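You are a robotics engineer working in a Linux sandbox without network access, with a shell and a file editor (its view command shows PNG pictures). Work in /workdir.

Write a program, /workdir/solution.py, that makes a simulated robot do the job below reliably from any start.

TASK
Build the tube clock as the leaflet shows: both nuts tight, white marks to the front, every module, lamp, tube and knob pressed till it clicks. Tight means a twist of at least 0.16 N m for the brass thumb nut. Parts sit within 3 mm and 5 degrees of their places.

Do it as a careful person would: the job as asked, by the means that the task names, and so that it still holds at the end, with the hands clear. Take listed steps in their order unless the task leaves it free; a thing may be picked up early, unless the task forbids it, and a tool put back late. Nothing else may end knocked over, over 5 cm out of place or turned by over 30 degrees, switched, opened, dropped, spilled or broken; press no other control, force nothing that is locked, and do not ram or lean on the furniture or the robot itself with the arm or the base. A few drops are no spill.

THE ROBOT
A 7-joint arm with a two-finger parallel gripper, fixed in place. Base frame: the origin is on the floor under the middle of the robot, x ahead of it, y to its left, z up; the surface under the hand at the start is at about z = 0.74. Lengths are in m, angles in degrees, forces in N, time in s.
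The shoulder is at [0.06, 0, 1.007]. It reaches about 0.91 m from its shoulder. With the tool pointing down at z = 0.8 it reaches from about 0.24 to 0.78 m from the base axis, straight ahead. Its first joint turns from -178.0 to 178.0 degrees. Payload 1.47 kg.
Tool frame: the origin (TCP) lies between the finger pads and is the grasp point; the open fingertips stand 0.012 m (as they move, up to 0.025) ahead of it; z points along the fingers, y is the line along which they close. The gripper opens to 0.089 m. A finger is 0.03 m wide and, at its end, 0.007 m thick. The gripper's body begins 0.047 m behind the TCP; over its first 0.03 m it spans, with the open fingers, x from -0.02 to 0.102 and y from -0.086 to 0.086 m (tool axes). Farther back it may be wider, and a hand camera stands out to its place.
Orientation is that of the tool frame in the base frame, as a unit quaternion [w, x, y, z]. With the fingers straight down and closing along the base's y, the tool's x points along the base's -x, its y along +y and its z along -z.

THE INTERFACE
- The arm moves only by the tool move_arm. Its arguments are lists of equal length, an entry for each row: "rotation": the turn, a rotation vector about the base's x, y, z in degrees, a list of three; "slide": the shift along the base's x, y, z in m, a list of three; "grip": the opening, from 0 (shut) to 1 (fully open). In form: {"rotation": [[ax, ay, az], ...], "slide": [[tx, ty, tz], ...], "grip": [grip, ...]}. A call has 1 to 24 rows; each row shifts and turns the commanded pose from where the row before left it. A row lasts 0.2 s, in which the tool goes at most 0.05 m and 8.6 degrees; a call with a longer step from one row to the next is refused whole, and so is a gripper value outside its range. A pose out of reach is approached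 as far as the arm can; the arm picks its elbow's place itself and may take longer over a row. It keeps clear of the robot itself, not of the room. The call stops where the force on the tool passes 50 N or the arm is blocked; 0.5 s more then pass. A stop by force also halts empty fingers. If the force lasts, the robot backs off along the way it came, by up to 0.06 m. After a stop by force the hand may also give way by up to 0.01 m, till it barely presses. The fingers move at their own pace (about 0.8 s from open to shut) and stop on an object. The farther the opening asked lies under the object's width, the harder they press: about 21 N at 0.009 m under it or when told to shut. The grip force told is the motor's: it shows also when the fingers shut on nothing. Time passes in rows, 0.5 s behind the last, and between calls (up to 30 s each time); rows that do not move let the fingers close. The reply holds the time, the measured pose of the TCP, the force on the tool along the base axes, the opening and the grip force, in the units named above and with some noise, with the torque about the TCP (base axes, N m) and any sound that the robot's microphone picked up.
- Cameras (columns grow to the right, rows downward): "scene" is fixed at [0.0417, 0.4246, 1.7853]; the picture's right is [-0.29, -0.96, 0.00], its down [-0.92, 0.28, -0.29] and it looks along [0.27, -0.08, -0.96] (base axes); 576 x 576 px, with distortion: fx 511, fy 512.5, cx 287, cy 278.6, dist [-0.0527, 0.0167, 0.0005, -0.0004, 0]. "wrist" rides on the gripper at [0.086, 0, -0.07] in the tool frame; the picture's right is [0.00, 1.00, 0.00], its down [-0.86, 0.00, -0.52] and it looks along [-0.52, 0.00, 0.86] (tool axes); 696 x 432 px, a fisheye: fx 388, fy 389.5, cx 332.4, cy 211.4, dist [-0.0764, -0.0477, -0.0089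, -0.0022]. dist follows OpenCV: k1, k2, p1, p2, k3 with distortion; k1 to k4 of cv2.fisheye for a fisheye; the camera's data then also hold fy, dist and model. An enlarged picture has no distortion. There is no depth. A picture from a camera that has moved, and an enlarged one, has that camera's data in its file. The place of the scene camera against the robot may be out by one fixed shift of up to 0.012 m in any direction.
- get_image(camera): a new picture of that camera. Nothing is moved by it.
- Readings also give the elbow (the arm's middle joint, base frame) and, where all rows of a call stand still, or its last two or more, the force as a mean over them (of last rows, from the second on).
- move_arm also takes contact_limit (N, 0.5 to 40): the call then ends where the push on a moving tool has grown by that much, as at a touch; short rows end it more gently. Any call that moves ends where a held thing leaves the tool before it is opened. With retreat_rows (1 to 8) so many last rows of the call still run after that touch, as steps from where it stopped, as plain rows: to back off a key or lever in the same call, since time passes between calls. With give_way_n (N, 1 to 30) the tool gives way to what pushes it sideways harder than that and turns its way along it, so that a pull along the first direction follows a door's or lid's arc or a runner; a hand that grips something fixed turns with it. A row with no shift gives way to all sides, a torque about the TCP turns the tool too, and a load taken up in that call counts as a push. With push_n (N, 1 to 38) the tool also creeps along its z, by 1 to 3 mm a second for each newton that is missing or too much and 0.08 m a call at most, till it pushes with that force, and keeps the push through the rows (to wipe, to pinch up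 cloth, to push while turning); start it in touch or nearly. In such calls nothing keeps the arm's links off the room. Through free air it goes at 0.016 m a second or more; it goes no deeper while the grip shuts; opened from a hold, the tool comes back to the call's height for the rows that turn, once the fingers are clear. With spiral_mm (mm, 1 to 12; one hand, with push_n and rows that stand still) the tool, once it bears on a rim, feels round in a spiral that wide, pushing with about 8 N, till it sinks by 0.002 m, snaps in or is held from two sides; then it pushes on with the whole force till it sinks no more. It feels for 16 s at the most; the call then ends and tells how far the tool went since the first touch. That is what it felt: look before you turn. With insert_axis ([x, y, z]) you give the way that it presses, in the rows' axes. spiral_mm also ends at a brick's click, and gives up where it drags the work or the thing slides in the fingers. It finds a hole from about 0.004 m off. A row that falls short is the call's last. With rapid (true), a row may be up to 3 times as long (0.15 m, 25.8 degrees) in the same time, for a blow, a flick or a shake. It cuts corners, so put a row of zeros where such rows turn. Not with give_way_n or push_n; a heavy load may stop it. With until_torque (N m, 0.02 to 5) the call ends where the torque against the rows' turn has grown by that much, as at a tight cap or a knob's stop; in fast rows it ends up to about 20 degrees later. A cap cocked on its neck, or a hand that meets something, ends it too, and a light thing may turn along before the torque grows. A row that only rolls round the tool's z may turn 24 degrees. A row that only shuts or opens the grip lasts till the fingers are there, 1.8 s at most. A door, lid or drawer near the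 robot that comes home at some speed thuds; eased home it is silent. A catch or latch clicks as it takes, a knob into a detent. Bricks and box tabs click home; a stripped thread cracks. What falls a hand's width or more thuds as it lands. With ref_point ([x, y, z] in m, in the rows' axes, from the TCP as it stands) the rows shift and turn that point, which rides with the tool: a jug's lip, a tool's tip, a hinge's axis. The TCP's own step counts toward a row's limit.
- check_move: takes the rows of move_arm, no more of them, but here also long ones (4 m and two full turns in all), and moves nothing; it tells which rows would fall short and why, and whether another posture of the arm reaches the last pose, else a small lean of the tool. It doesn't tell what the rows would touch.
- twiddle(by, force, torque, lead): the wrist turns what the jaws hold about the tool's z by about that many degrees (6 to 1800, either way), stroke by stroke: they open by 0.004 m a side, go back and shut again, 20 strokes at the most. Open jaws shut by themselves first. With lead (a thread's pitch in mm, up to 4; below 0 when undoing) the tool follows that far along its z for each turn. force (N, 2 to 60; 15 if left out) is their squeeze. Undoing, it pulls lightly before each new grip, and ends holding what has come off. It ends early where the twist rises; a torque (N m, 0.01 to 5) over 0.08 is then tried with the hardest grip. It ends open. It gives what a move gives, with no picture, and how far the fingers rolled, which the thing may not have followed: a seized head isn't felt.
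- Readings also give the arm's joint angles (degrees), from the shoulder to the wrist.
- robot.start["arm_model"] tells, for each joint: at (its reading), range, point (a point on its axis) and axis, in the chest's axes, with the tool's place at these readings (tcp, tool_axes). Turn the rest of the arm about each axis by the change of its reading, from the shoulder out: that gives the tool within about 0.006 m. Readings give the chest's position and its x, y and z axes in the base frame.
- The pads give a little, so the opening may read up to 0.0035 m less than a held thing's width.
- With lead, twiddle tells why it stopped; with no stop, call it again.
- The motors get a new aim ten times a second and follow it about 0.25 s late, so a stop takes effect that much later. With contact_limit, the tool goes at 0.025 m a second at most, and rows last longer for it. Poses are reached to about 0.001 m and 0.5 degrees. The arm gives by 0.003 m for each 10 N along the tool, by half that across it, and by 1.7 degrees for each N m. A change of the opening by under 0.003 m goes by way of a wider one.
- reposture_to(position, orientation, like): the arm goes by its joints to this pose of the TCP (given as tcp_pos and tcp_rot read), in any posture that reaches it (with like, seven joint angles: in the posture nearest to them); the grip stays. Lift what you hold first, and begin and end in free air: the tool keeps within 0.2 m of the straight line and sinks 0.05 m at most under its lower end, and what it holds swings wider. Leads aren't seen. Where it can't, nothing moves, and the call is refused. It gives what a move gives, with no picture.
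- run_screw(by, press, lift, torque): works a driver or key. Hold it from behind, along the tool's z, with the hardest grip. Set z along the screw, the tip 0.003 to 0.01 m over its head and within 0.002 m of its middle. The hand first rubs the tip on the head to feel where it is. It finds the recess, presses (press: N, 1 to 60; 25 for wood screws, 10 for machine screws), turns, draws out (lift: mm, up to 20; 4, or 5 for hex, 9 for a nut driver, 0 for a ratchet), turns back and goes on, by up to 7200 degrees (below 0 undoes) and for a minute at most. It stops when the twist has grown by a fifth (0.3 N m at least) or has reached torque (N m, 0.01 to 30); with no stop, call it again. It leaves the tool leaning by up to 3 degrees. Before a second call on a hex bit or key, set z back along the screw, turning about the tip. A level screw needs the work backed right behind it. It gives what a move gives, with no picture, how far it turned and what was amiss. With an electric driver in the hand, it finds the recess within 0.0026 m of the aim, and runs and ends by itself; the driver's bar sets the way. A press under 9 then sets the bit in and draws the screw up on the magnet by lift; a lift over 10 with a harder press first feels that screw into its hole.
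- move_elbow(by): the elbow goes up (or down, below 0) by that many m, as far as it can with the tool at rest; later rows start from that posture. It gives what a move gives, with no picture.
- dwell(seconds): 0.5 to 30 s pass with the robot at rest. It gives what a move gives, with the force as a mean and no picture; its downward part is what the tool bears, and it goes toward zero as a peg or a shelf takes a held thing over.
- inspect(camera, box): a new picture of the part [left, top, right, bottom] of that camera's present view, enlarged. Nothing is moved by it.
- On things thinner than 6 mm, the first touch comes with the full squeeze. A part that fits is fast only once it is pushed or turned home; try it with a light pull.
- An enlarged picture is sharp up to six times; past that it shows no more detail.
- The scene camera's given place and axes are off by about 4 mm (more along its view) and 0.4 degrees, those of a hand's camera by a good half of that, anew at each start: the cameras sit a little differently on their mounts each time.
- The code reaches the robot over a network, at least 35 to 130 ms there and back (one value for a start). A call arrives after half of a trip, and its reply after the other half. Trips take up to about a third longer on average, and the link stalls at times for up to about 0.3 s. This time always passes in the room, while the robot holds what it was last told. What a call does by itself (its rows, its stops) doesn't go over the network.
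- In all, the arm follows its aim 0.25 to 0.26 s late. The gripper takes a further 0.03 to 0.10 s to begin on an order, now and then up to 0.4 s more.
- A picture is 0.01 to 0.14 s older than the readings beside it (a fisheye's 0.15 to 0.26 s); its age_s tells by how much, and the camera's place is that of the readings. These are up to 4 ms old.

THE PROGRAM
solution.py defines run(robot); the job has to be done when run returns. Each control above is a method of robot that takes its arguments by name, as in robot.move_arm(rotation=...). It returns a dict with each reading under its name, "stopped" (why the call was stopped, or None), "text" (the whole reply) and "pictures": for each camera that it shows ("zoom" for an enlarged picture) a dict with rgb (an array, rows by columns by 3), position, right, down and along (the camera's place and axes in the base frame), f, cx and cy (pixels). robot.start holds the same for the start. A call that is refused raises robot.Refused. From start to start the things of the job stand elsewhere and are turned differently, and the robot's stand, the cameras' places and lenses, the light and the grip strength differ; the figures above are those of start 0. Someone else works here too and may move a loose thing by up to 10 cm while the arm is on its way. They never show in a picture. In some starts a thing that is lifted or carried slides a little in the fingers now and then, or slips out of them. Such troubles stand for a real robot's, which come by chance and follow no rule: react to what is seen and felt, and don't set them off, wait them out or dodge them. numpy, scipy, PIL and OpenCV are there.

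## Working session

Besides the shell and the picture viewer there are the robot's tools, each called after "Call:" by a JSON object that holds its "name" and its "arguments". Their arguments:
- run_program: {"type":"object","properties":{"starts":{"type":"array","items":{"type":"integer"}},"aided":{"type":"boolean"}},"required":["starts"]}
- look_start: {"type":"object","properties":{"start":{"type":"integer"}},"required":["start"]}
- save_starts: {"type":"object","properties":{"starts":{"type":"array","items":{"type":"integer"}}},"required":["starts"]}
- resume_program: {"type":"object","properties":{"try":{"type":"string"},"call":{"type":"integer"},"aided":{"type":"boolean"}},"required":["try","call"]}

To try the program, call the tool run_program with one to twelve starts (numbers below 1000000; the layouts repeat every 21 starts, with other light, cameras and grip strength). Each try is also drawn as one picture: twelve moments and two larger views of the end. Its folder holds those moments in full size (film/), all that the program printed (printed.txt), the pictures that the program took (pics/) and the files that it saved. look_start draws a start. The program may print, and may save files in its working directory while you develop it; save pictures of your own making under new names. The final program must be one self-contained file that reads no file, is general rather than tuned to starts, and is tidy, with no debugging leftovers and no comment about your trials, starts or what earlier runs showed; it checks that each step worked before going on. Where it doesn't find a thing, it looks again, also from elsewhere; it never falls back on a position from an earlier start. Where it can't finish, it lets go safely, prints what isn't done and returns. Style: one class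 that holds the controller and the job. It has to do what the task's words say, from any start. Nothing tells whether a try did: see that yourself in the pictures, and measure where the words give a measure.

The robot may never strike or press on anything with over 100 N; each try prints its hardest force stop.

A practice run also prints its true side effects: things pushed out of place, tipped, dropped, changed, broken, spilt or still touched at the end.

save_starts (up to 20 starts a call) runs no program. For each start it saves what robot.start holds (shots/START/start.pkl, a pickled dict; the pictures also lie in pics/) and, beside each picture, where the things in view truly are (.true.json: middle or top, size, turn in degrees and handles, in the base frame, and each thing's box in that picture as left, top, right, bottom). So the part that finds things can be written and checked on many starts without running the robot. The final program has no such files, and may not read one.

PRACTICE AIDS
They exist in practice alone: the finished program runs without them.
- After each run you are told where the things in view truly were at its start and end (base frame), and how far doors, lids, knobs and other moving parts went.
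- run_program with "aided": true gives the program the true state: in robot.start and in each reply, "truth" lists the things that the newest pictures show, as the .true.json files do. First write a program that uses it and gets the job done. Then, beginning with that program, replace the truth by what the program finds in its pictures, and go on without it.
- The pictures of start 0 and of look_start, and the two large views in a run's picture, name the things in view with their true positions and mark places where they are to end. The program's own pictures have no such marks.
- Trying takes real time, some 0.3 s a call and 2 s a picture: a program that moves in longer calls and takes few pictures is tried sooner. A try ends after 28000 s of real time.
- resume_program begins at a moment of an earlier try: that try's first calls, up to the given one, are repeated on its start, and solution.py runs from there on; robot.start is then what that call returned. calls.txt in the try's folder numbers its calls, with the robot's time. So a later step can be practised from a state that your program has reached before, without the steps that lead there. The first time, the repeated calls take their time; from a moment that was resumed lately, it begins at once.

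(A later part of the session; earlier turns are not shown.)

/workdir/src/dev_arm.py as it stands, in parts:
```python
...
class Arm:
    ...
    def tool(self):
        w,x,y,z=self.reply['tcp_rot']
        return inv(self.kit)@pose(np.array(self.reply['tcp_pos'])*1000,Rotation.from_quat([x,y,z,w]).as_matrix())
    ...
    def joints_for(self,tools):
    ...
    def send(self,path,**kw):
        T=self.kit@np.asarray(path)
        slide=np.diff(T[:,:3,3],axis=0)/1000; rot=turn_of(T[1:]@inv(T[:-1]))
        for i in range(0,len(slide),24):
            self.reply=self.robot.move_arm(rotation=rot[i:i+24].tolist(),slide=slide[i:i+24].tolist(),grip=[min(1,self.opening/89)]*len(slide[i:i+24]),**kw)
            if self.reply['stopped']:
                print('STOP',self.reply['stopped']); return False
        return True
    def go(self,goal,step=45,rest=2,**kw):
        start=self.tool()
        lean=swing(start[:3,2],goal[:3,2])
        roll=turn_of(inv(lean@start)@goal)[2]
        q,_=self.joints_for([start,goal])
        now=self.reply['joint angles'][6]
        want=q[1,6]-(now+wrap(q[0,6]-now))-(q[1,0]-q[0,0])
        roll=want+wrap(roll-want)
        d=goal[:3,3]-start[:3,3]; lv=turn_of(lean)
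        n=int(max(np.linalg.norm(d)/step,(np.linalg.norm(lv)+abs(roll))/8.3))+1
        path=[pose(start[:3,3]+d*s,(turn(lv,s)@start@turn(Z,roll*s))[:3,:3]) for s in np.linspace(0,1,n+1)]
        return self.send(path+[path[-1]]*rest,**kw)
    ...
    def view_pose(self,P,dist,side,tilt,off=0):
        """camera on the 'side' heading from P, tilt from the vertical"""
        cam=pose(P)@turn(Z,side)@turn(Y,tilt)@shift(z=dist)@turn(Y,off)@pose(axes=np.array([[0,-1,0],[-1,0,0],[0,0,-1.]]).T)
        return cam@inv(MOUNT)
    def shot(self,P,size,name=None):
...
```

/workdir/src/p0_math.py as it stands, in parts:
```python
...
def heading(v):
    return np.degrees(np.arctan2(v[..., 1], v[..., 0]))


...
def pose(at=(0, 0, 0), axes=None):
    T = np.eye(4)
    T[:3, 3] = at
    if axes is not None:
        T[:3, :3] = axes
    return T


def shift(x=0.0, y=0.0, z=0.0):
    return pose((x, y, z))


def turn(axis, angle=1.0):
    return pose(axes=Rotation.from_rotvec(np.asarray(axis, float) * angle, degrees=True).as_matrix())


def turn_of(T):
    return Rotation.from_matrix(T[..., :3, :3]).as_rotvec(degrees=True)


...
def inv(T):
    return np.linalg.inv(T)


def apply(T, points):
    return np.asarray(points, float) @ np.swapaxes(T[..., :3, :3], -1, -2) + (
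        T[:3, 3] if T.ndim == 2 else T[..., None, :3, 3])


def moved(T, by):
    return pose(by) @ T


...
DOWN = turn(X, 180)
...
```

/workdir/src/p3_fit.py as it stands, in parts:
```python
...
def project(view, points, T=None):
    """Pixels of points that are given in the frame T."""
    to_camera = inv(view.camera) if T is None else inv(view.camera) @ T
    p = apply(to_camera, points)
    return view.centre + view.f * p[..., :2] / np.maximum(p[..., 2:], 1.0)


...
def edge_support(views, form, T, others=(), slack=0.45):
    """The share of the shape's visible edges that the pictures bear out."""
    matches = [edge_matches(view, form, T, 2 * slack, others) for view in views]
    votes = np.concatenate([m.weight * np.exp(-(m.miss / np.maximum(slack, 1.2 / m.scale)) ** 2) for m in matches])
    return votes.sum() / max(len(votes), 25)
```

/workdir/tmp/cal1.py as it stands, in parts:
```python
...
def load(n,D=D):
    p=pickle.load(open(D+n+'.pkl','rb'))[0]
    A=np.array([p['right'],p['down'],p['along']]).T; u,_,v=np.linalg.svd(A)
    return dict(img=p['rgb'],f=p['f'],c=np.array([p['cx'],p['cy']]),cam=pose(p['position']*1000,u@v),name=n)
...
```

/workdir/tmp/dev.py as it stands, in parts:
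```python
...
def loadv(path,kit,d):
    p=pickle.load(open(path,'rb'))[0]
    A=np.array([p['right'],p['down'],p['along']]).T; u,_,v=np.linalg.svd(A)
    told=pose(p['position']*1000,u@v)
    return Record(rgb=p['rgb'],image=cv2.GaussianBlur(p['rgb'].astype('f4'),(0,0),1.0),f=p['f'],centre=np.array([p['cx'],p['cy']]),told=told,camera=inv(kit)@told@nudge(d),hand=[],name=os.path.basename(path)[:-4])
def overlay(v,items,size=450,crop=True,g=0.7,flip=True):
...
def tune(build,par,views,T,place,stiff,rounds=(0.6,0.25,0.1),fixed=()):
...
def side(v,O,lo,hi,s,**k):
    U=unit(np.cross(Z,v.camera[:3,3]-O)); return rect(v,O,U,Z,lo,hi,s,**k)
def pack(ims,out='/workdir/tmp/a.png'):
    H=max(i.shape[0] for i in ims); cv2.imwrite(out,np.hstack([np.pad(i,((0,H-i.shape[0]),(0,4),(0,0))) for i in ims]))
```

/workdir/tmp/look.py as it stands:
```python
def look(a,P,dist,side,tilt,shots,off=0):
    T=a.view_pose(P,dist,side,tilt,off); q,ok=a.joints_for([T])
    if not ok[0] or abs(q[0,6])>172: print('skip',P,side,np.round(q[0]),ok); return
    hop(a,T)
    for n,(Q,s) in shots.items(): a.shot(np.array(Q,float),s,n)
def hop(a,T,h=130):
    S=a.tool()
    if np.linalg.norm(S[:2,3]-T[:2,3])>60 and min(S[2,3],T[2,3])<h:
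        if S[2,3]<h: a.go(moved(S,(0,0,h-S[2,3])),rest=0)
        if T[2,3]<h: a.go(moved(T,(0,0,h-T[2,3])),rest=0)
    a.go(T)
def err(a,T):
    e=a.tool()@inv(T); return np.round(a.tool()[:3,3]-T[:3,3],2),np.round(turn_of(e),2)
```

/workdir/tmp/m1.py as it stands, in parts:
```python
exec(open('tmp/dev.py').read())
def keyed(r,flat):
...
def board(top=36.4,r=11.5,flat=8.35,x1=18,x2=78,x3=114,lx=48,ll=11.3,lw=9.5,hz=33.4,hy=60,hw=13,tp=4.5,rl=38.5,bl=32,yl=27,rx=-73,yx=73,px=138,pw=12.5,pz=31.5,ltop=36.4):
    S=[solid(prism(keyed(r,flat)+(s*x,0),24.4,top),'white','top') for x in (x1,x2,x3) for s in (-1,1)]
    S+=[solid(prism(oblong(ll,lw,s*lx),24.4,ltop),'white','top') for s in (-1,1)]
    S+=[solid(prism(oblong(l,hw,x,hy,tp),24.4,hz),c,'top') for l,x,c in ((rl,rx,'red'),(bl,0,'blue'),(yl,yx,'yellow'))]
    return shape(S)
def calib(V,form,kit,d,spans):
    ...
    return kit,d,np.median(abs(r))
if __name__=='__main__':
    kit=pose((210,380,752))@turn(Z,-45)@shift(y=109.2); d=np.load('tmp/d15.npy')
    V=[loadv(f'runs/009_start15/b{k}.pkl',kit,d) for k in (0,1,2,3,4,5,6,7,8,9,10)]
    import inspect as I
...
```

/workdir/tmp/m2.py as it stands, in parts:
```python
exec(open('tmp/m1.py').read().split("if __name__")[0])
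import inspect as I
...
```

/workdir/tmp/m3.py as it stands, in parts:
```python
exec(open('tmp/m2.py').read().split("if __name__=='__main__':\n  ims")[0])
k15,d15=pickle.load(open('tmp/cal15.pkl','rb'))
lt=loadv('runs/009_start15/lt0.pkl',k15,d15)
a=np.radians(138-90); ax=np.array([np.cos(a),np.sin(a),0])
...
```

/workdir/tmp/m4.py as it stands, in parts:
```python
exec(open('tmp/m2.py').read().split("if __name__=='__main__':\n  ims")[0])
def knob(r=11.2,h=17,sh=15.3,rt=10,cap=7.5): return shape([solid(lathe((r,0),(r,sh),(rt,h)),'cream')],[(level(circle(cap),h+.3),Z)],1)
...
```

View /workdir/tmp/a.png

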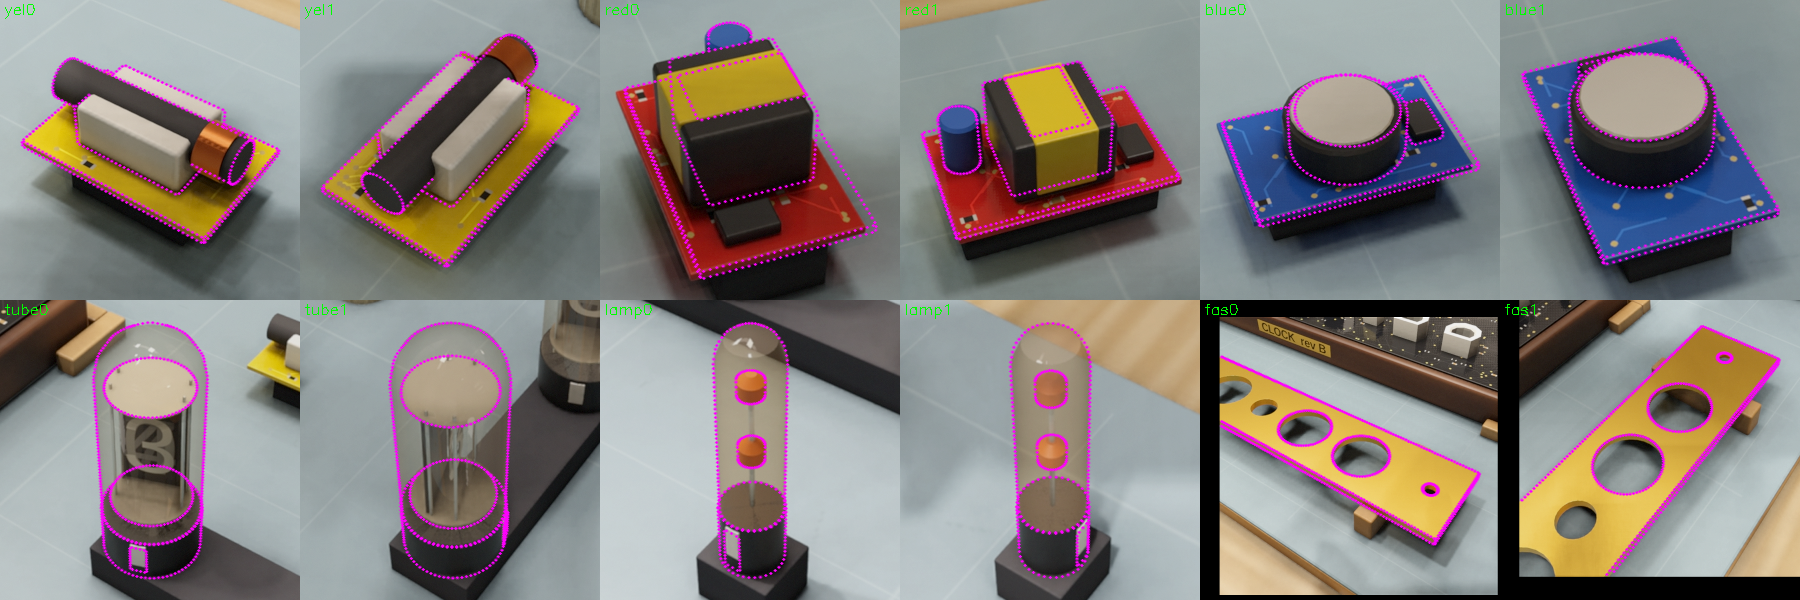

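```bash
cd /workdir; cat > tmp/e3.py <<'E'
KITS={0:(245,344),1:(415,-175),2:(175,344),3:(316,344),4:(245,415),5:(316,344),6:(210,309),7:(281,380),8:(281,309),9:(316,344),10:(316,344),11:(210,309),12:(316,274),13:(316,344),14:(245,415),15:(210,380),16:(316,344),17:(316,274),18:(245,344),19:(281,309),20:(175,344)}
def which(robot):
    for i in range(21):
        s=pickle.load(open(f'/workdir/shots/{i}/start.pkl','rb'))
        if np.allclose(s['tcp_pos'],robot.start['tcp_pos'],atol=0.002): return i
def aim(a,P,dist,rel,tilt,off=-8):
    P=np.array(P,float); inward=heading(apply(inv(a.kit),a.pivots[0])-P)
    opts=[(r,t) for r in (0,10,-10,20,-20) for t in (0,5,10,15,20,25)]
    opts.sort(key=lambda o:abs(o[0])+1.5*o[1])
    T=[a.view_pose(P,dist,inward+rel+r,tilt+t,off) for r,t in opts]
    q,ok=a.joints_for(T); ok&=(abs(q[:,6])<168)&(q[:,3]>35)&(q[:,3]<160)&(q[:,5]>15)
    if not ok.any(): print('no view',P); return False
    hop(a,T[np.argmax(ok)],150); return True
def run(robot):
    a=Arm(robot)
    fa=[t for t in robot.start['truth'] if t['name']=='gold fascia'][0]
    lamp=np.array([t['centre'] for t in robot.start['truth'] if 'module' in t['name']])
    c=np.array(fa['centre'][:2])*1000
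    if fa['tilt']>5: c=np.array([175,344.])
    a.kit=pose((*c,752))@turn(Z,-45 if c[1]>0 else -135)@shift(y=109.2)
    pickle.dump((a.kit,robot.start['truth']),open('kit.pk','wb'))
    a.go(moved(a.tool(),(0,0,0)))
    for k,(P,dist,rel,tilt,size) in enumerate([((0,25,30),340,35,35,330),((-60,25,30),160,70,48,150),((60,25,30),180,150,22,160),((-60,25,30),260,-140,32,180),((60,25,30),160,-75,48,150),((0,25,30),180,-35,22,170)]):
        if aim(a,P,dist,rel,tilt,0): a.shot(np.array(P,float),size,f'c{k}')
    spots=[(x,y) for x in (-385,-130,130,385) for y in ((-75,130) if x in(-385,130) else (130,-75))]
    k=0
    for rel,S in ((-30,spots),(30,spots[::-1])):
        for x,y in S:
            if aim(a,(x,y,0),360,rel,30): a.shot(np.array((x,y,0.)),290,f's{k}')
            k+=1
    k=0
    for t in robot.start['truth']:
        P=apply(inv(a.kit),np.array(t['centre'])*1000)
        if t['tilt']>5 or 'module' in t['name'] or 'spacer' in t['name']:
            if aim(a,P,190,50,35): a.shot(P,min(200,max(t['size'])*1000+30),f"p{k}a")
        k+=1
    for k,t in list(enumerate(robot.start['truth']))[::-1]:
        P=apply(inv(a.kit),np.array(t['centre'])*1000)
        if t['tilt']>5 or 'module' in t['name'] or 'spacer' in t['name']:
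            if aim(a,P,190,-40,40): a.shot(P,min(200,max(t['size'])*1000+30),f"p{k}b")
    if fa['tilt']>5:
        T=pose((-230,-60,140))@DOWN; hop(a,T); log=[]
        for d in [(0.25,0,0)]*16+[(-0.25,0,0)]*16+[(0,0,-0.25)]*16+[(0,0,0.25)]*16:
            S=a.tool(); a.send([S,moved(S,d)]); log.append((d,{k:v for k,v in a.reply.items() if k not in('truth','pictures')}))
        pickle.dump(log,open('sweep.pk','wb'))
E
cat src/p0_math.py src/dev_arm.py tmp/look.py tmp/e3.py > solution.py
```

```text
(no output)
```

Call:
{"name": "run_program", "arguments": {"starts": [2,20,1,15], "aided": true}}

```text
start 2: the program ran to its end; ended at 191 s after 162 calls; force stops 0; side effects: none; picture: runs/010_start2/film.png
truly, at the start (base frame, m): brass spacer middle [0.324, 0.584, 0.759], turned 1.0 degrees; brass spacer middle [0.161, 0.618, 0.759], turned -174.0 degrees; gold fascia middle [0.135, 0.302, 0.752], turned 136.0 degrees; brass thumb nut middle [0.334, 0.163, 0.76], turned -155.0 degrees; brass thumb nut middle [0.38, 0.137, 0.76], turned 20.0 degrees; digit tube middle [0.088, 0.612, 0.793], turned -45.0 degrees; digit tube middle [0.042, 0.658, 0.793], turned -10.0 degrees; digit tube middle [-0.004, 0.704, 0.793], turned -95.0 degrees; digit tube middle [0.442, 0.258, 0.793], turned -25.0 degrees; digit tube middle [0.488, 0.212, 0.793], turned -115.0 degrees; digit tube middle [0.534, 0.166, 0.793], turned -45.0 degrees; colon lamp middle [-0.053, 0.647, 0.787], turned -45.0 degrees; colon lamp middle [0.477, 0.117, 0.787], turned -45.0 degrees; red power module middle [0.148, 0.679, 0.768], turned -45.0 degrees; blue timer module middle [0.085, 0.742, 0.766], turned 45.0 degrees; yellow receiver module middle [0.509, 0.318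, 0.767], turned -45.0 degrees
truly, at the end (base frame, m): brass spacer middle [0.324, 0.584, 0.759], turned 1.0 degrees; brass spacer middle [0.161, 0.618, 0.759], turned -174.0 degrees; gold fascia middle [0.135, 0.302, 0.752], turned 136.0 degrees; brass thumb nut middle [0.334, 0.163, 0.76], turned -155.0 degrees; brass thumb nut middle [0.38, 0.137, 0.76], turned 20.0 degrees; digit tube middle [0.088, 0.612, 0.793], turned -45.0 degrees; digit tube middle [0.042, 0.658, 0.793], turned -10.0 degrees; digit tube middle [-0.004, 0.704, 0.793], turned -95.0 degrees; digit tube middle [0.442, 0.258, 0.793], turned -25.0 degrees; digit tube middle [0.488, 0.212, 0.793], turned -115.0 degrees; digit tube middle [0.534, 0.166, 0.793], turned -45.0 degrees; colon lamp middle [-0.053, 0.647, 0.787], turned -45.0 degrees; colon lamp middle [0.477, 0.117, 0.787], turned -45.0 degrees; red power module middle [0.148, 0.679, 0.768], turned -45.0 degrees; blue timer module middle [0.085, 0.742, 0.766], turned 45.0 degrees; yellow receiver module middle [0.509, 0.318, 0.767], turned -45.0 degrees
no view [   1.41421356 -167.18275606    0.        ]

start 20: the program ran to its end; ended at 148 s after 103 calls; force stops 0; side effects: none; picture: runs/010_start20/film.png
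truly, at the start (base frame, m): brass spacer middle [0.016, 0.759, 0.759], turned 75.0 degrees; brass spacer middle [-0.129, 0.545, 0.747], turned -129.0 degrees; gold fascia middle [0.175, 0.344, 0.768], turned -45.0 degrees; brass thumb nut middle [0.354, 0.17, 0.76], turned -45.0 degrees; brass thumb nut middle [0.396, 0.127, 0.76], turned -45.0 degrees; digit tube middle [0.088, 0.612, 0.793], turned -45.0 degrees; digit tube middle [0.042, 0.658, 0.793], turned -10.0 degrees; digit tube middle [-0.004, 0.704, 0.793], turned -95.0 degrees; digit tube middle [0.442, 0.258, 0.793], turned -25.0 degrees; digit tube middle [0.488, 0.212, 0.793], turned -115.0 degrees; digit tube middle [0.491, 0.127, 0.774], turned -131.0 degrees; colon lamp middle [-0.053, 0.647, 0.787], turned -45.0 degrees; colon lamp middle [0.448, 0.097, 0.762], turned -55.0 degrees; red power module middle [0.148, 0.679, 0.768], turned -45.0 degrees; blue timer module middle [0.085, 0.742, 0.766], turned 45.0 degrees; yellow receiver module middle [0.509, 0.318, 0.767], turned -45.0 degrees
truly, at the end (base frame, m): brass spacer middle [0.016, 0.759, 0.759], turned 75.0 degrees; brass spacer middle [-0.129, 0.545, 0.747], turned -129.0 degrees; gold fascia middle [0.175, 0.344, 0.768], turned -45.0 degrees; brass thumb nut middle [0.354, 0.17, 0.76], turned -45.0 degrees; brass thumb nut middle [0.396, 0.127, 0.76], turned -45.0 degrees; digit tube middle [0.088, 0.612, 0.793], turned -45.0 degrees; digit tube middle [0.042, 0.658, 0.793], turned -10.0 degrees; digit tube middle [-0.004, 0.704, 0.793], turned -95.0 degrees; colon lamp middle [-0.053, 0.647, 0.787], turned -45.0 degrees; red power module middle [0.148, 0.679, 0.768], turned -45.0 degrees; blue timer module middle [0.085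, 0.742, 0.766], turned 45.0 degrees; teal t-shirt middle [-0.217, 0.823, 0.778], its own corners (two of the hem, then the upper outer ends) [[-0.297, 0.916, 0.746], [-0.205, 0.797, 0.745], [-0.172, 0.86, 0.745], [-0.227, 0.867, 0.75]], the middle of its top edge [-0.228, 0.871, 0.77], 18% lying open; folded teal t-shirt middle [0.013, 0.959, 0.771], turned -44.0 degrees; laundry basket middle [-0.223, 0.824, 0.78], turned -45.0 degrees; folded teal t-shirt middle [0.009, 0.96, 0.75], turned -46.0 degrees; clothes brush middle [0.265, 0.873, 0.757], turned -125.0 degrees

start 1: the program ran to its end; ended at 124 s after 88 calls; force stops 0; side effects: clock tube2 is still touched; picture: runs/010_start1/film.png
truly, at the start (base frame, m): brass spacer middle [0.873, -0.155, 0.747], turned 172.0 degrees; brass spacer middle [0.687, 0.142, 0.759], turned 179.0 degrees; gold fascia middle [0.415, -0.175, 0.768], turned -135.0 degrees; brass thumb nut middle [0.24, -0.354, 0.76], turned -135.0 degrees; brass thumb nut middle [0.198, -0.396, 0.76], turned -135.0 degrees; digit tube middle [0.682, -0.088, 0.793], turned -135.0 degrees; digit tube middle [0.728, -0.042, 0.793], turned -100.0 degrees; digit tube middle [0.774, 0.004, 0.793], turned 175.0 degrees; digit tube middle [0.329, -0.442, 0.793], turned -115.0 degrees; digit tube middle [0.283, -0.488, 0.793], turned 155.0 degrees; digit tube middle [0.237, -0.534, 0.793], turned -135.0 degrees; colon lamp middle [0.718, 0.053, 0.787], turned -135.0 degrees; colon lamp middle [0.187, -0.477, 0.787], turned -135.0 degrees; red power module middle [0.75, -0.148, 0.768], turned -135.0 degrees; blue timer module middle [0.816, -0.112, 0.761], turned 11.0 degrees; yellow receiver module middle [0.389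, -0.509, 0.767], turned -135.0 degrees
truly, at the end (base frame, m): brass spacer middle [0.873, -0.155, 0.747], turned 172.0 degrees; brass spacer middle [0.687, 0.142, 0.759], turned 179.0 degrees; gold fascia middle [0.415, -0.175, 0.768], turned -135.0 degrees; brass thumb nut middle [0.24, -0.354, 0.76], turned -135.0 degrees; brass thumb nut middle [0.198, -0.396, 0.76], turned -135.0 degrees; digit tube middle [0.682, -0.088, 0.793], turned -135.0 degrees; digit tube middle [0.728, -0.042, 0.793], turned -100.0 degrees; digit tube middle [0.774, 0.004, 0.793], turned 175.0 degrees; digit tube middle [0.329, -0.442, 0.793], turned -115.0 degrees; digit tube middle [0.283, -0.488, 0.793], turned 155.0 degrees; digit tube middle [0.237, -0.534, 0.793], turned -135.0 degrees; colon lamp middle [0.718, 0.053, 0.787], turned -135.0 degrees; colon lamp middle [0.187, -0.477, 0.787], turned -135.0 degrees; red power module middle [0.75, -0.148, 0.768], turned -135.0 degrees; blue timer module middle [0.816, -0.112, 0.761], turned 11.0 degrees; yellow receiver module middle [0.389, -0.509, 0.767], turned -135.0 degrees

start 15: the program ran to its end; ended at 165 s after 115 calls; force stops 0; side effects: none; picture: runs/010_start15/film.png
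truly, at the start (base frame, m): brass spacer middle [0.178, 0.328, 0.747], turned 23.0 degrees; brass spacer middle [0.025, 0.673, 0.759], turned 115.0 degrees; gold fascia middle [0.21, 0.38, 0.768], turned -45.0 degrees; brass thumb nut middle [0.389, 0.205, 0.76], turned -45.0 degrees; brass thumb nut middle [0.419, 0.172, 0.76], turned -86.0 degrees; digit tube middle [0.124, 0.647, 0.793], turned -45.0 degrees; digit tube middle [0.078, 0.693, 0.793], turned -10.0 degrees; digit tube middle [-0.053, 0.748, 0.753], turned 136.0 degrees; digit tube middle [0.421, 0.23, 0.765], turned 93.0 degrees; digit tube middle [0.523, 0.248, 0.793], turned -115.0 degrees; digit tube middle [0.569, 0.202, 0.793], turned -45.0 degrees; colon lamp middle [-0.02, 0.671, 0.787], turned -40.0 degrees; colon lamp middle [0.513, 0.152, 0.787], turned -45.0 degrees; red power module middle [0.184, 0.714, 0.768], turned -45.0 degrees; blue timer module middle [0.12, 0.778, 0.766], turned 45.0 degrees; yellow receiver module middle [0.544, 0.354, 0.767], turned -45.0 degrees
truly, at the end (base frame, m): brass spacer middle [0.178, 0.328, 0.747], turned 23.0 degrees; brass spacer middle [0.025, 0.673, 0.759], turned 115.0 degrees; gold fascia middle [0.21, 0.38, 0.768], turned -45.0 degrees; brass thumb nut middle [0.389, 0.205, 0.76], turned -45.0 degrees; brass thumb nut middle [0.419, 0.172, 0.76], turned -86.0 degrees; digit tube middle [0.124, 0.647, 0.793], turned -45.0 degrees; digit tube middle [0.078, 0.693, 0.793], turned -10.0 degrees; digit tube middle [-0.053, 0.748, 0.753], turned 136.0 degrees; digit tube middle [0.421, 0.23, 0.765], turned 93.0 degrees; digit tube middle [0.523, 0.248, 0.793], turned -115.0 degrees; digit tube middle [0.569, 0.202, 0.793], turned -45.0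 degrees; colon lamp middle [-0.02, 0.671, 0.787], turned -40.0 degrees; colon lamp middle [0.513, 0.152, 0.787], turned -45.0 degrees; red power module middle [0.184, 0.714, 0.768], turned -45.0 degrees; blue timer module middle [0.12, 0.778, 0.766], turned 45.0 degrees; yellow receiver module middle [0.544, 0.354, 0.767], turned -45.0 degrees
```

```bash
cd /workdir; ls runs
```

```text
002_start1
004_start7
005_start7
006_start8
008_start12
009_start15
010_start1
010_start15
010_start2
010_start20
```

```bash
cd /workdir; cat > tmp/c3.py <<'E'
exec(open('tmp/m1.py').read().split("if __name__")[0])
B=board(r=11.6,flat=8.5,ll=11.5,lw=9.7,hz=33.3,tp=3.9,rl=39.2,bl=31.8,yl=27.7,rx=-72.7,yx=72.9)
for s in (2,20,1,15):
    D=f'runs/010_start{s}/'; kit,tr=pickle.load(open(D+'kit.pk','rb')); d=np.zeros(6)
    V=[loadv(f,kit,d) for f in sorted(glob.glob(D+'c?.pkl'))]
    kit,d,m=calib(V,B,kit,d,(5,4,3,2,1.5,.8,.5,.5)); print(s,len(V),kit[:3,3],turn_of(kit)[2],d,round(m,3),np.array([edge_support([v],B,np.eye(4)) for v in V])); pickle.dump((kit,d),open(D+'cal.pk','wb'))
    print('   ',np.array([fit([v],B,lambda x:shift(x[0],x[1]),[.01,.01],(.8,.5))[:2,3] for v in V]).ravel())
log=pickle.load(open('runs/010_start2/sweep.pk','rb')); kit=pickle.load(open('runs/010_start2/kit.pk','rb'))[0]
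c=np.zeros(3); p0=None; last=None
for d,r in log:
    p=apply(inv(kit),np.array(r['tcp_pos'])*1000); c=c+d
    if p0 is None: p0=p-c
    if last is None or np.linalg.norm(p-last)>0.25: print(c,p-p0,r['joint angles'],r['tcp_rot'])
    last=p
E
python3 tmp/c3.py
```

```text
2 6 [252.58 422.1  751.76] -44.942595969594635 [ 1.    0.21  1.79 -0.06  0.16 -0.45] 0.083 [0.83 0.88 0.79 0.89 0.87 0.87]
    [-0.01 -0.05  0.1   0.01 -0.05  0.01 -0.04 -0.02  0.18  0.01 -0.08  0.02]
20 6 [252.06 422.19 752.39] -44.93429812257166 [ 1.16 -2.03  0.82 -0.07  0.05 -0.19] 0.111 [0.88 0.8  0.63 0.86 0.87 0.88]
    [-0.02  0.1  -0.01 -0.22 -0.33  0.1   0.04  0.08  0.04 -0.13  0.05  0.02]
1 6 [ 492.75 -252.24  752.08] -134.99710868230824 [ 0.17  0.31  1.34  0.   -0.01  0.16] 0.106 [0.77 0.9  0.75 0.87 0.85 0.85]
    [ 0.27  0.08 -0.1   0.06  0.15  0.    0.1  -0.05 -0.1  -0.07 -0.13  0.02]
15 6 [287.47 457.14 751.34] -44.89046573764322 [-1.59  1.83 -1.22 -0.13  0.12 -0.05] 0.088 [0.89 0.92 0.78 0.89 0.89 0.83]
    [ 0.05 -0.12  0.    0.06 -0.02  0.07  0.14 -0.06  0.03 -0.02 -0.16  0.05]
[0.25 0.   0.  ] [0.25 0.   0.  ] [-31.6, -40.5, 110.0, 103.6, 41.5, 66.5, 109.4] [-0.002, 0.925, -0.38, 0.002]
[0.5 0.  0. ] [ 0.82 -0.99  0.  ] [-31.3, -40.4, 109.8, 103.9, 41.5, 66.4, 109.4] [-0.003, 0.925, -0.38, 0.001]
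[1.25 0.   0.  ] [ 1.73 -0.35 -0.4 ] [-31.4, -40.4, 109.8, 103.9, 41.5, 66.4, 109.3] [-0.002, 0.925, -0.38, 0.002]
[1.75 0.   0.  ] [ 2.37 -0.99  0.1 ] [-31.1, -40.3, 109.6, 104.2, 41.4, 66.3, 109.3] [-0.003, 0.925, -0.38, 0.001]
[2. 0. 0.] [ 2.87 -0.64 -0.3 ] [-31.1, -40.2, 109.6, 104.3, 41.4, 66.3, 109.2] [-0.003, 0.925, -0.38, 0.001]
[2.25 0.   0.  ] [ 4.   -0.92  0.3 ] [-30.9, -40.1, 109.4, 104.5, 41.3, 66.2, 109.2] [-0.003, 0.925, -0.38, 0.001]
[2.75 0.   0.  ] [ 3.29 -0.21  0.1 ] [-31.2, -40.2, 109.6, 104.3, 41.4, 66.3, 109.2] [-0.002, 0.925, -0.38, 0.002]
[3. 0. 0.] [ 3.71 -1.34  1.4 ] [-30.9, -40.0, 109.3, 104.5, 41.3, 66.3, 109.2] [-0.003, 0.925, -0.38, 0.001]
[3.25 0.   0.  ] [ 4.78 -0.42  1.1 ] [-30.9, -40.0, 109.3, 104.5, 41.3, 66.3, 109.1] [-0.003, 0.925, -0.38, 0.001]
[3.75 0.   0.  ] [ 5.69 -0.07  0.  ] [-31.0, -40.1, 109.4, 104.6, 41.3, 66.2, 108.9] [-0.003, 0.925, -0.38, 0.001]
[3.5 0.  0. ] [ 5.69 -0.21  1.1 ] [-31.0, -40.0, 109.2, 104.6, 41.3, 66.3, 109.0] [-0.003, 0.925, -0.38, 0.001]
[3.25 0.   0.  ] [ 4.85  0.78 -0.1 ] [-31.3, -40.2, 109.5, 104.4, 41.4, 66.3, 108.9] [-0.002, 0.925, -0.38, 0.002]
[3. 0. 0.] [ 4.21 -0.85  0.1 ] [-31.0, -40.1, 109.4, 104.5, 41.4, 66.2, 109.1] [-0.003, 0.925, -0.38, 0.001]
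[2.75 0.   0.  ] [ 3.01 -1.2   0.9 ] [-31.0, -40.2, 109.4, 104.3, 41.4, 66.4, 109.2] [-0.003, 0.925, -0.38, 0.001]
[2.5 0.  0. ] [ 2.8  -0.42  1.1 ] [-31.2, -40.3, 109.5, 104.0, 41.4, 66.5, 109.2] [-0.003, 0.925, -0.38, 0.001]
[2.25 0.   0.  ] [ 2.72 -0.21  0.  ] [-31.3, -40.4, 109.6, 104.1, 41.5, 66.4, 109.1] [-0.003, 0.925, -0.38, 0.001]
[2. 0. 0.] [ 2.72 -0.07  1.1 ] [-31.2, -40.3, 109.5, 104.1, 41.4, 66.5, 109.2] [-0.003, 0.925, -0.38, 0.001]
[1.5 0.  0. ] [ 2.72 -0.21 -0.1 ] [-31.3, -40.4, 109.6, 104.1, 41.5, 66.4, 109.1] [-0.003, 0.925, -0.38, 0.001]
[1. 0. 0.] [2.37 0.71 0.1 ] [-31.5, -40.5, 109.7, 103.9, 41.6, 66.5, 109.1] [-0.003, 0.925, -0.38, 0.001]
[0.75 0.   0.  ] [ 1.31  0.21 -0.3 ] [-31.4, -40.6, 109.8, 103.8, 41.6, 66.5, 109.2] [-0.003, 0.925, -0.38, 0.001]
[0.25 0.   0.  ] [ 0.32 -0.35 -0.1 ] [-31.4, -40.6, 109.8, 103.7, 41.6, 66.5, 109.3] [-0.003, 0.925, -0.38, 0.001]
[ 0.    0.   -0.25] [ 1.52  0.28 -0.2 ] [-31.4, -40.6, 109.7, 103.8, 41.6, 66.5, 109.2] [-0.003, 0.925, -0.38, 0.001]
[ 0.   0.  -0.5] [ 0.53 -0.42 -0.3 ] [-31.4, -40.6, 109.8, 103.8, 41.6, 66.5, 109.3] [-0.003, 0.925, -0.38, 0.001]
[ 0.  0. -1.] [ 1.17 -1.2  -1.5 ] [-31.2, -40.6, 109.7, 104.1, 41.7, 66.3, 109.2] [-0.003, 0.925, -0.38, 0.001]
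[ 0.    0.   -1.25] [ 1.24  0.71 -1.5 ] [-31.6, -40.7, 109.9, 103.8, 41.8, 66.4, 109.1] [-0.003, 0.925, -0.38, 0.001]
[ 0.   0.  -2.5] [ 0.6   0.21 -1.5 ] [-31.5, -40.8, 109.9, 103.7, 41.8, 66.4, 109.2] [-0.003, 0.925, -0.38, 0.001]
[ 0.    0.   -2.75] [ 0.53  0.   -2.4 ] [-31.6, -40.8, 110.0, 103.8, 41.9, 66.3, 109.1] [-0.003, 0.925, -0.38, 0.001]
[ 0.   0.  -3.5] [ 0.46  0.07 -3.8 ] [-31.6, -40.9, 110.1, 103.9, 42.0, 66.2, 109.1] [-0.003, 0.925, -0.38, 0.001]
[ 0.    0.   -3.75] [ 1.03 -0.78 -3.8 ] [-31.4, -40.8, 110.0, 104.1, 42.0, 66.1, 109.1] [-0.002, 0.925, -0.38, 0.002]
[ 0.  0. -4.] [ 0.04 -0.07 -3.4 ] [-31.6, -40.9, 110.1, 103.8, 42.0, 66.2, 109.2] [-0.003, 0.925, -0.38, 0.001]
[ 0.    0.   -3.75] [-0.32 -0.14 -2.5 ] [-31.5, -40.9, 110.0, 103.7, 41.9, 66.4, 109.2] [-0.003, 0.925, -0.38, 0.001]
[ 0.   0.  -3.5] [ 1.17 -0.64 -2.5 ] [-31.3, -40.7, 109.8, 104.1, 41.9, 66.3, 109.1] [-0.003, 0.925, -0.38, 0.001]
[ 0.    0.   -2.75] [ 1.03 -0.49 -1.3 ] [-31.3, -40.7, 109.7, 104.0, 41.8, 66.4, 109.2] [-0.003, 0.925, -0.38, 0.001]
[ 0.   0.  -2.5] [ 0.6   0.21 -1.5 ] [-31.5, -40.8, 109.8, 103.7, 41.9, 66.5, 109.2] [-0.003, 0.925, -0.38, 0.001]
[ 0.    0.   -2.25] [ 1.52  0.71 -1.5 ] [-31.6, -40.8, 109.8, 103.8, 41.8, 66.5, 109.1] [-0.003, 0.925, -0.38, 0.001]
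[ 0.   0.  -1.5] [ 0.53  0.   -1.4 ] [-31.5, -40.8, 109.8, 103.7, 41.9, 66.5, 109.2] [-0.003, 0.925, -0.38, 0.001]
[ 0.    0.   -1.25] [ 0.53  0.28 -0.4 ] [-31.5, -40.8, 109.7, 103.6, 41.8, 66.6, 109.2] [-0.003, 0.925, -0.38, 0.001]
[ 0.  0. -1.] [ 1.24  0.57 -0.4 ] [-31.5, -40.7, 109.7, 103.7, 41.8, 66.6, 109.1] [-0.003, 0.925, -0.38, 0.001]
[ 0.   0.  -0.5] [ 0.96 -0.28 -0.3 ] [-31.2, -40.7, 109.6, 103.9, 41.8, 66.5, 109.2] [-0.003, 0.925, -0.38, 0.001]
```

```bash
cd /workdir; cat > tmp/o3.py <<'E'
exec(open('tmp/dev.py').read())
def mosaic(D,ks,z=0,s=1.6,lo=(-560,-230),hi=(540,280),cal=None):
    kit,d=cal or pickle.load(open(D+'cal.pk','rb'))
    x,y=np.meshgrid(np.arange(lo[0],hi[0],1/s),np.arange(hi[1],lo[1],-1/s)); P=np.stack([x,y,x*0+z],-1)
    out=np.zeros((*x.shape,3),'u1'); best=np.full(x.shape,340.)
    for k in ks:
        if not os.path.exists(D+f's{k}.pkl'): continue
        v=loadv(D+f's{k}.pkl',kit,d); uv=project(v,P).astype('f4'); e=np.abs(uv-348).max(-1); m=e<best; best[m]=e[m]
        out[m]=cv2.remap(v.rgb,uv[...,0],uv[...,1],cv2.INTER_LINEAR)[m][:,::-1]
    o=out.copy()
    for a in range(-600,600,50):
        X_=int((a-lo[0])*s); Y_=int((hi[1]-a)*s); cv2.line(o,(X_,0),(X_,2000),(0,255,0),1); cv2.line(o,(0,Y_),(2000,Y_),(0,255,0),1)
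        cv2.putText(out,str(a),(X_-8,10),0,.38,(255,0,255),1); cv2.putText(out,str(a),(0,Y_+3),0,.38,(255,0,255),1)
    return cv2.addWeighted(out,.85,o,.15,0)
if __name__=='__main__': cv2.imwrite('tmp/a.png',np.vstack([mosaic('runs/010_start15/',range(8)),mosaic('runs/010_start2/',range(8,16))]))
E
python3 tmp/o3.py
```

```text
(no output)
```

View /workdir/tmp/a.png

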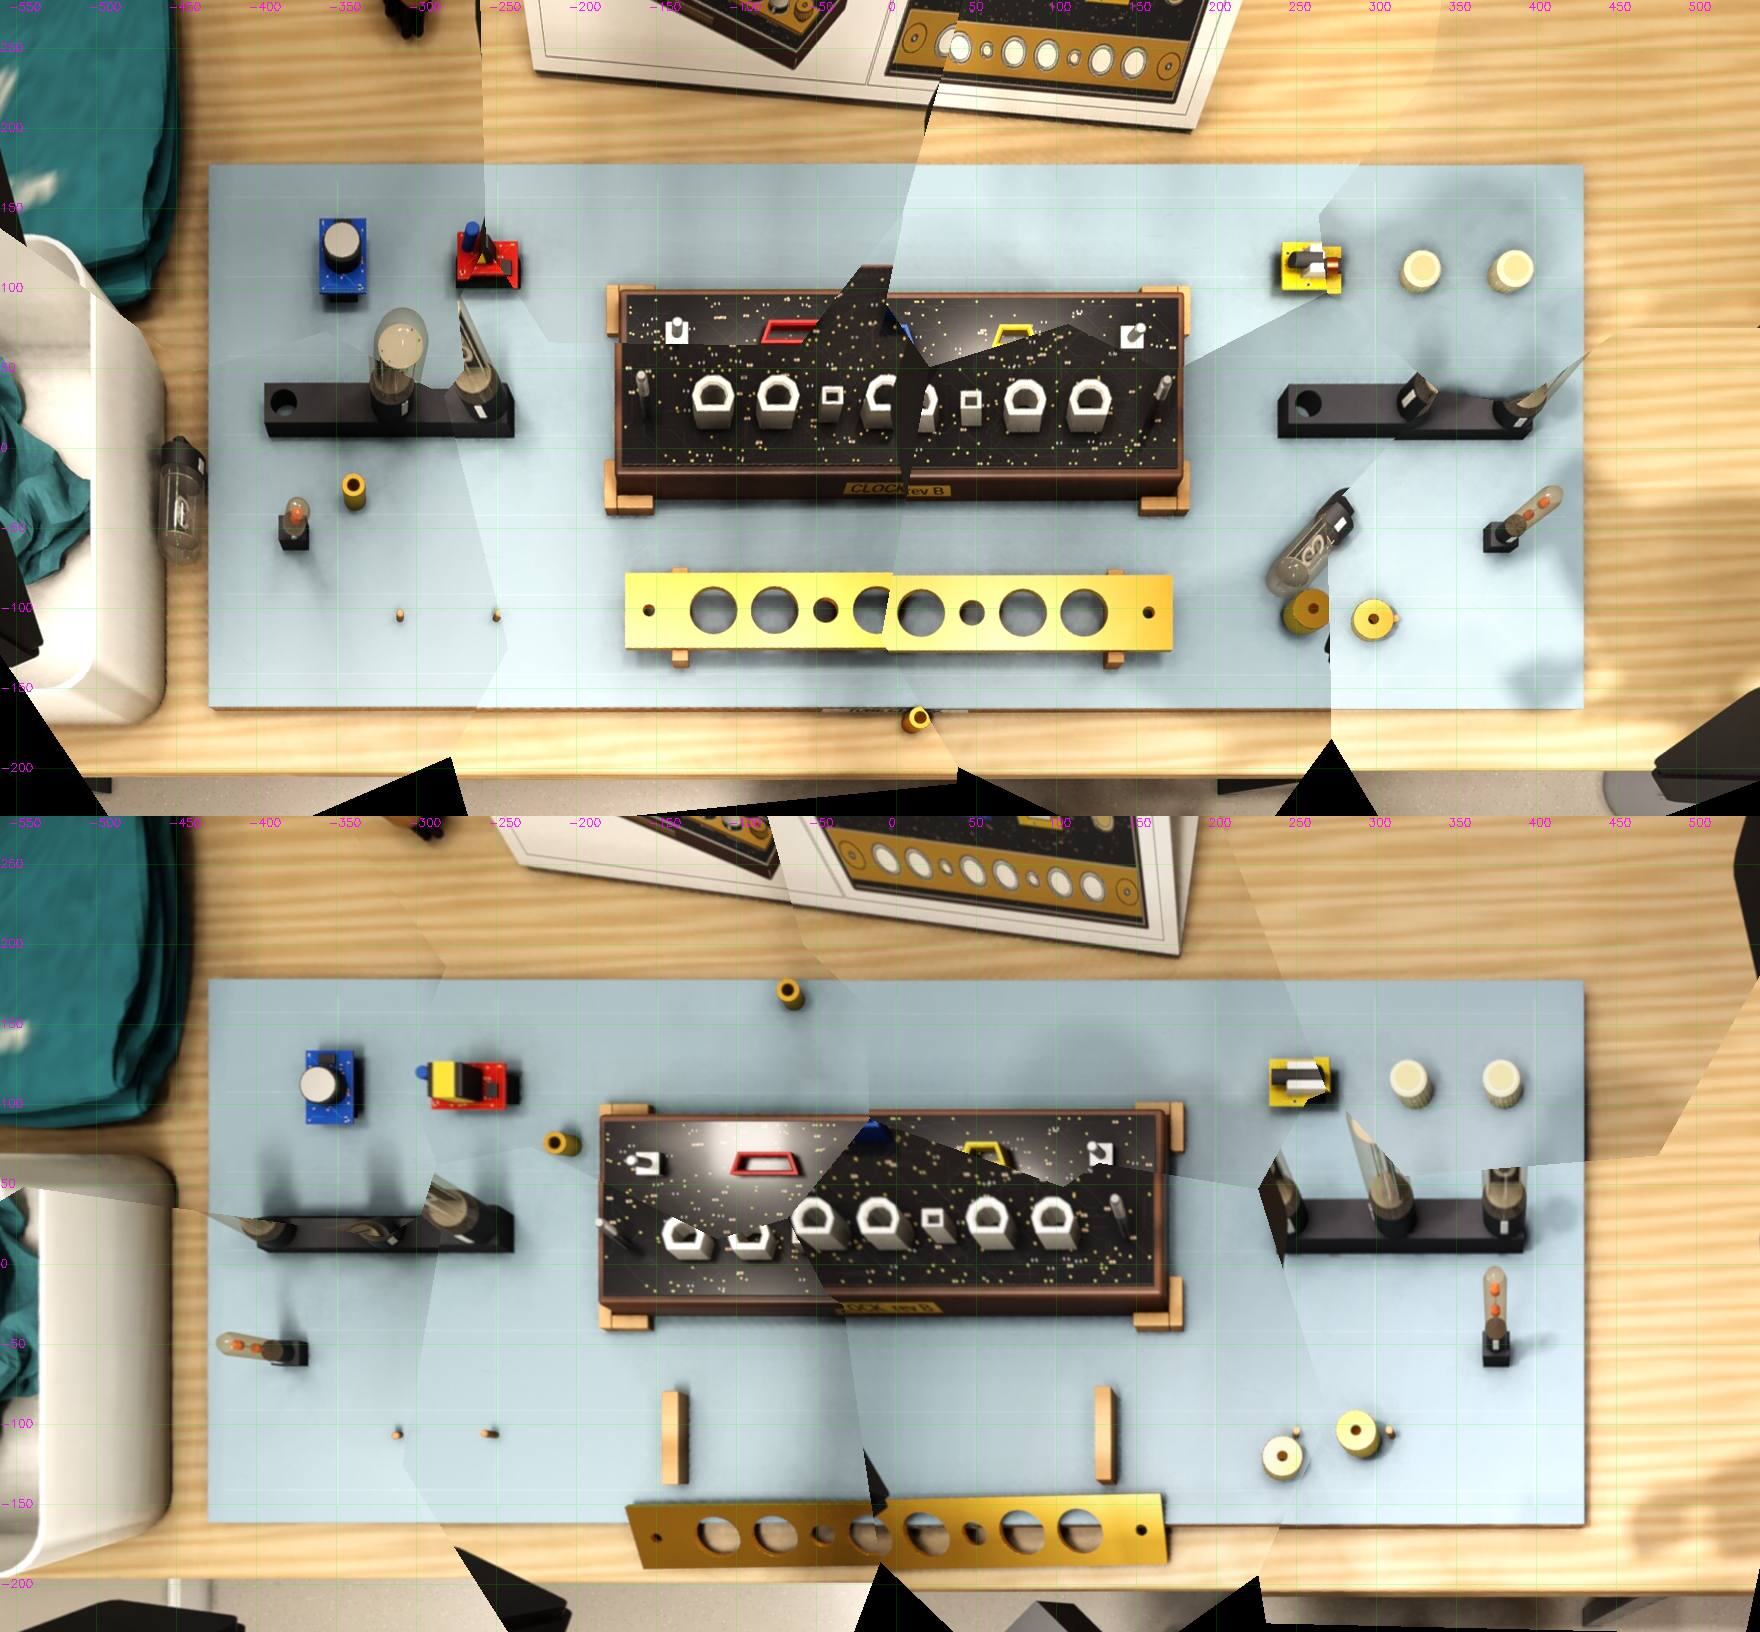

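```bash
cd /workdir; cat > tmp/m5.py <<'E'
exec(open('tmp/m4.py').read().split("if __name__=='__main__':\n  ims=[]\n  for n,f,T,yaw in [('knob'")[0])
def pv(s,name,nth=0):
    D=f'runs/010_start{s}/'; kit,d=pickle.load(open(D+'cal.pk','rb')); tr=pickle.load(open(D+'kit.pk','rb'))[1]
    k=[i for i,t in enumerate(tr) if name in t['name']][nth]
    return [loadv(f,kit,d) for f in sorted(glob.glob(D+f'p{k}?.pkl'))],apply(inv(kit),np.array(tr[k]['centre'])*1000),tr[k]
if __name__=='__main__':
  ims=[]
  for n,f,p0,T0 in [('yel',yel,dict(z1=8.6,bz=18.3,rz=16),shift(255,109,5)),('red',red,dict(z1=8.6,bl=20,bw=17,bz=22.6,cx=-16,cy=4,cr=3.5,cz=19.6,tl=11),shift(-255,109,5)),('blue',blue,dict(z1=8.6,r=11.3,h=16.3,rc=10,cx=15.5,cl=6,cw=10),shift(-345,109,5)@turn(Z,90))]:
    for s in (2,15):
      V,c,t=pv(s,n)
      par={**P(f),**p0}
      T=fit(V,f(**par),lambda x:shift(*x[:3])@T0@turn(Z,x[3]),[.1]*4,(1.5,1,.6,.4)); print(n,s,T[:3,3],turn_of(T),np.array([edge_support([v],f(**par),T) for v in V]))
      par,T=tune(f,par,V,T,lambda T,x:shift(*x[:3])@T@turn(Z,x[3]),[.1]*4,(0.15,0.1),fixed=('z1',))
      print('   ',par,T[:3,3],np.array([edge_support([v],f(**par),T) for v in V]),flush=True)
  D='runs/009_start15/'; k15,d15=pickle.load(open('tmp/cal15.pkl','rb'))
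  b=[loadv(D+f'b{k}.pkl',k15,d15) for k in range(11)]
  V,c,t=pv(1,'blue'); V2,c2,t2=pv(20,'lamp',1)
  pack([side(b[2],np.array([152,0,0.]),(-10,14),(10,64),9),side(b[5],np.array([-152,0,0.]),(-10,14),(10,64),9),side(b[2],np.array([138,60,0.]),(-12,10),(12,60),9),overlay(V[0],[],450),overlay(V2[0],[],450)])
E
time python3 tmp/m5.py 2>&1 | tail -14
```

```text
yel 2 [254.77 107.42   5.54] [0.  0.  0.1] [0.73 0.79]
    {'z1': 8.6, 'bl': 23.4, 'bw': 15.7, 'bz': 18.75, 'r': 4.35, 'rz': 16.0, 'rl': 20.9} [254.74 107.4    5.65] [0.77 0.8 ]
yel 15 [255.35 108.07   4.73] [0.   0.   0.04] [0.5  0.84]
    {'z1': 8.6, 'bl': 24.2, 'bw': 16.35, 'bz': 18.3, 'r': 4.5, 'rz': 16.0, 'rl': 21.1} [255.37 108.11   4.67] [0.53 0.84]
red 2 [-254.75  108.36    4.92] [ 0.    0.   -0.26] [0.49 0.66]
    {'z1': 8.6, 'bl': 19.7, 'bw': 17.75, 'bz': 22.55, 'cx': -16.0, 'cy': 4.25, 'cr': 3.85, 'cz': 19.55, 'tl': 11.75} [-254.77  108.5     4.86] [0.49 0.78]
red 15 [-255.09  108.13    6.44] [0.   0.   0.04] [0.6  0.63]
    {'z1': 8.6, 'bl': 19.7, 'bw': 17.75, 'bz': 22.75, 'cx': -15.9, 'cy': 4.65, 'cr': 3.65, 'cz': 19.8, 'tl': 11.75} [-254.99  108.08    6.57] [0.68 0.78]
blue 2 [-345.07  108.01    5.45] [ 0.    0.   90.06] [0.76 0.8 ]
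    {'z1': 8.6, 'r': 11.35, 'h': 16.55, 'rc': 10.0, 'cx': 16.25, 'cl': 6.55, 'cw': 9.85} [-345.09  108.      5.39] [0.81 0.83]
blue 15 [-345.78  108.6     5.34] [ 0.    0.   89.97] [0.74 0.79]
    {'z1': 8.6, 'r': 11.35, 'h': 16.75, 'rc': 10.15, 'cx': 16.15, 'cl': 6.45, 'cw': 9.85} [-345.77  108.67    5.24] [0.81 0.9 ]
real	0m33.970s
user	0m32.909s
sys	0m0.374s
```

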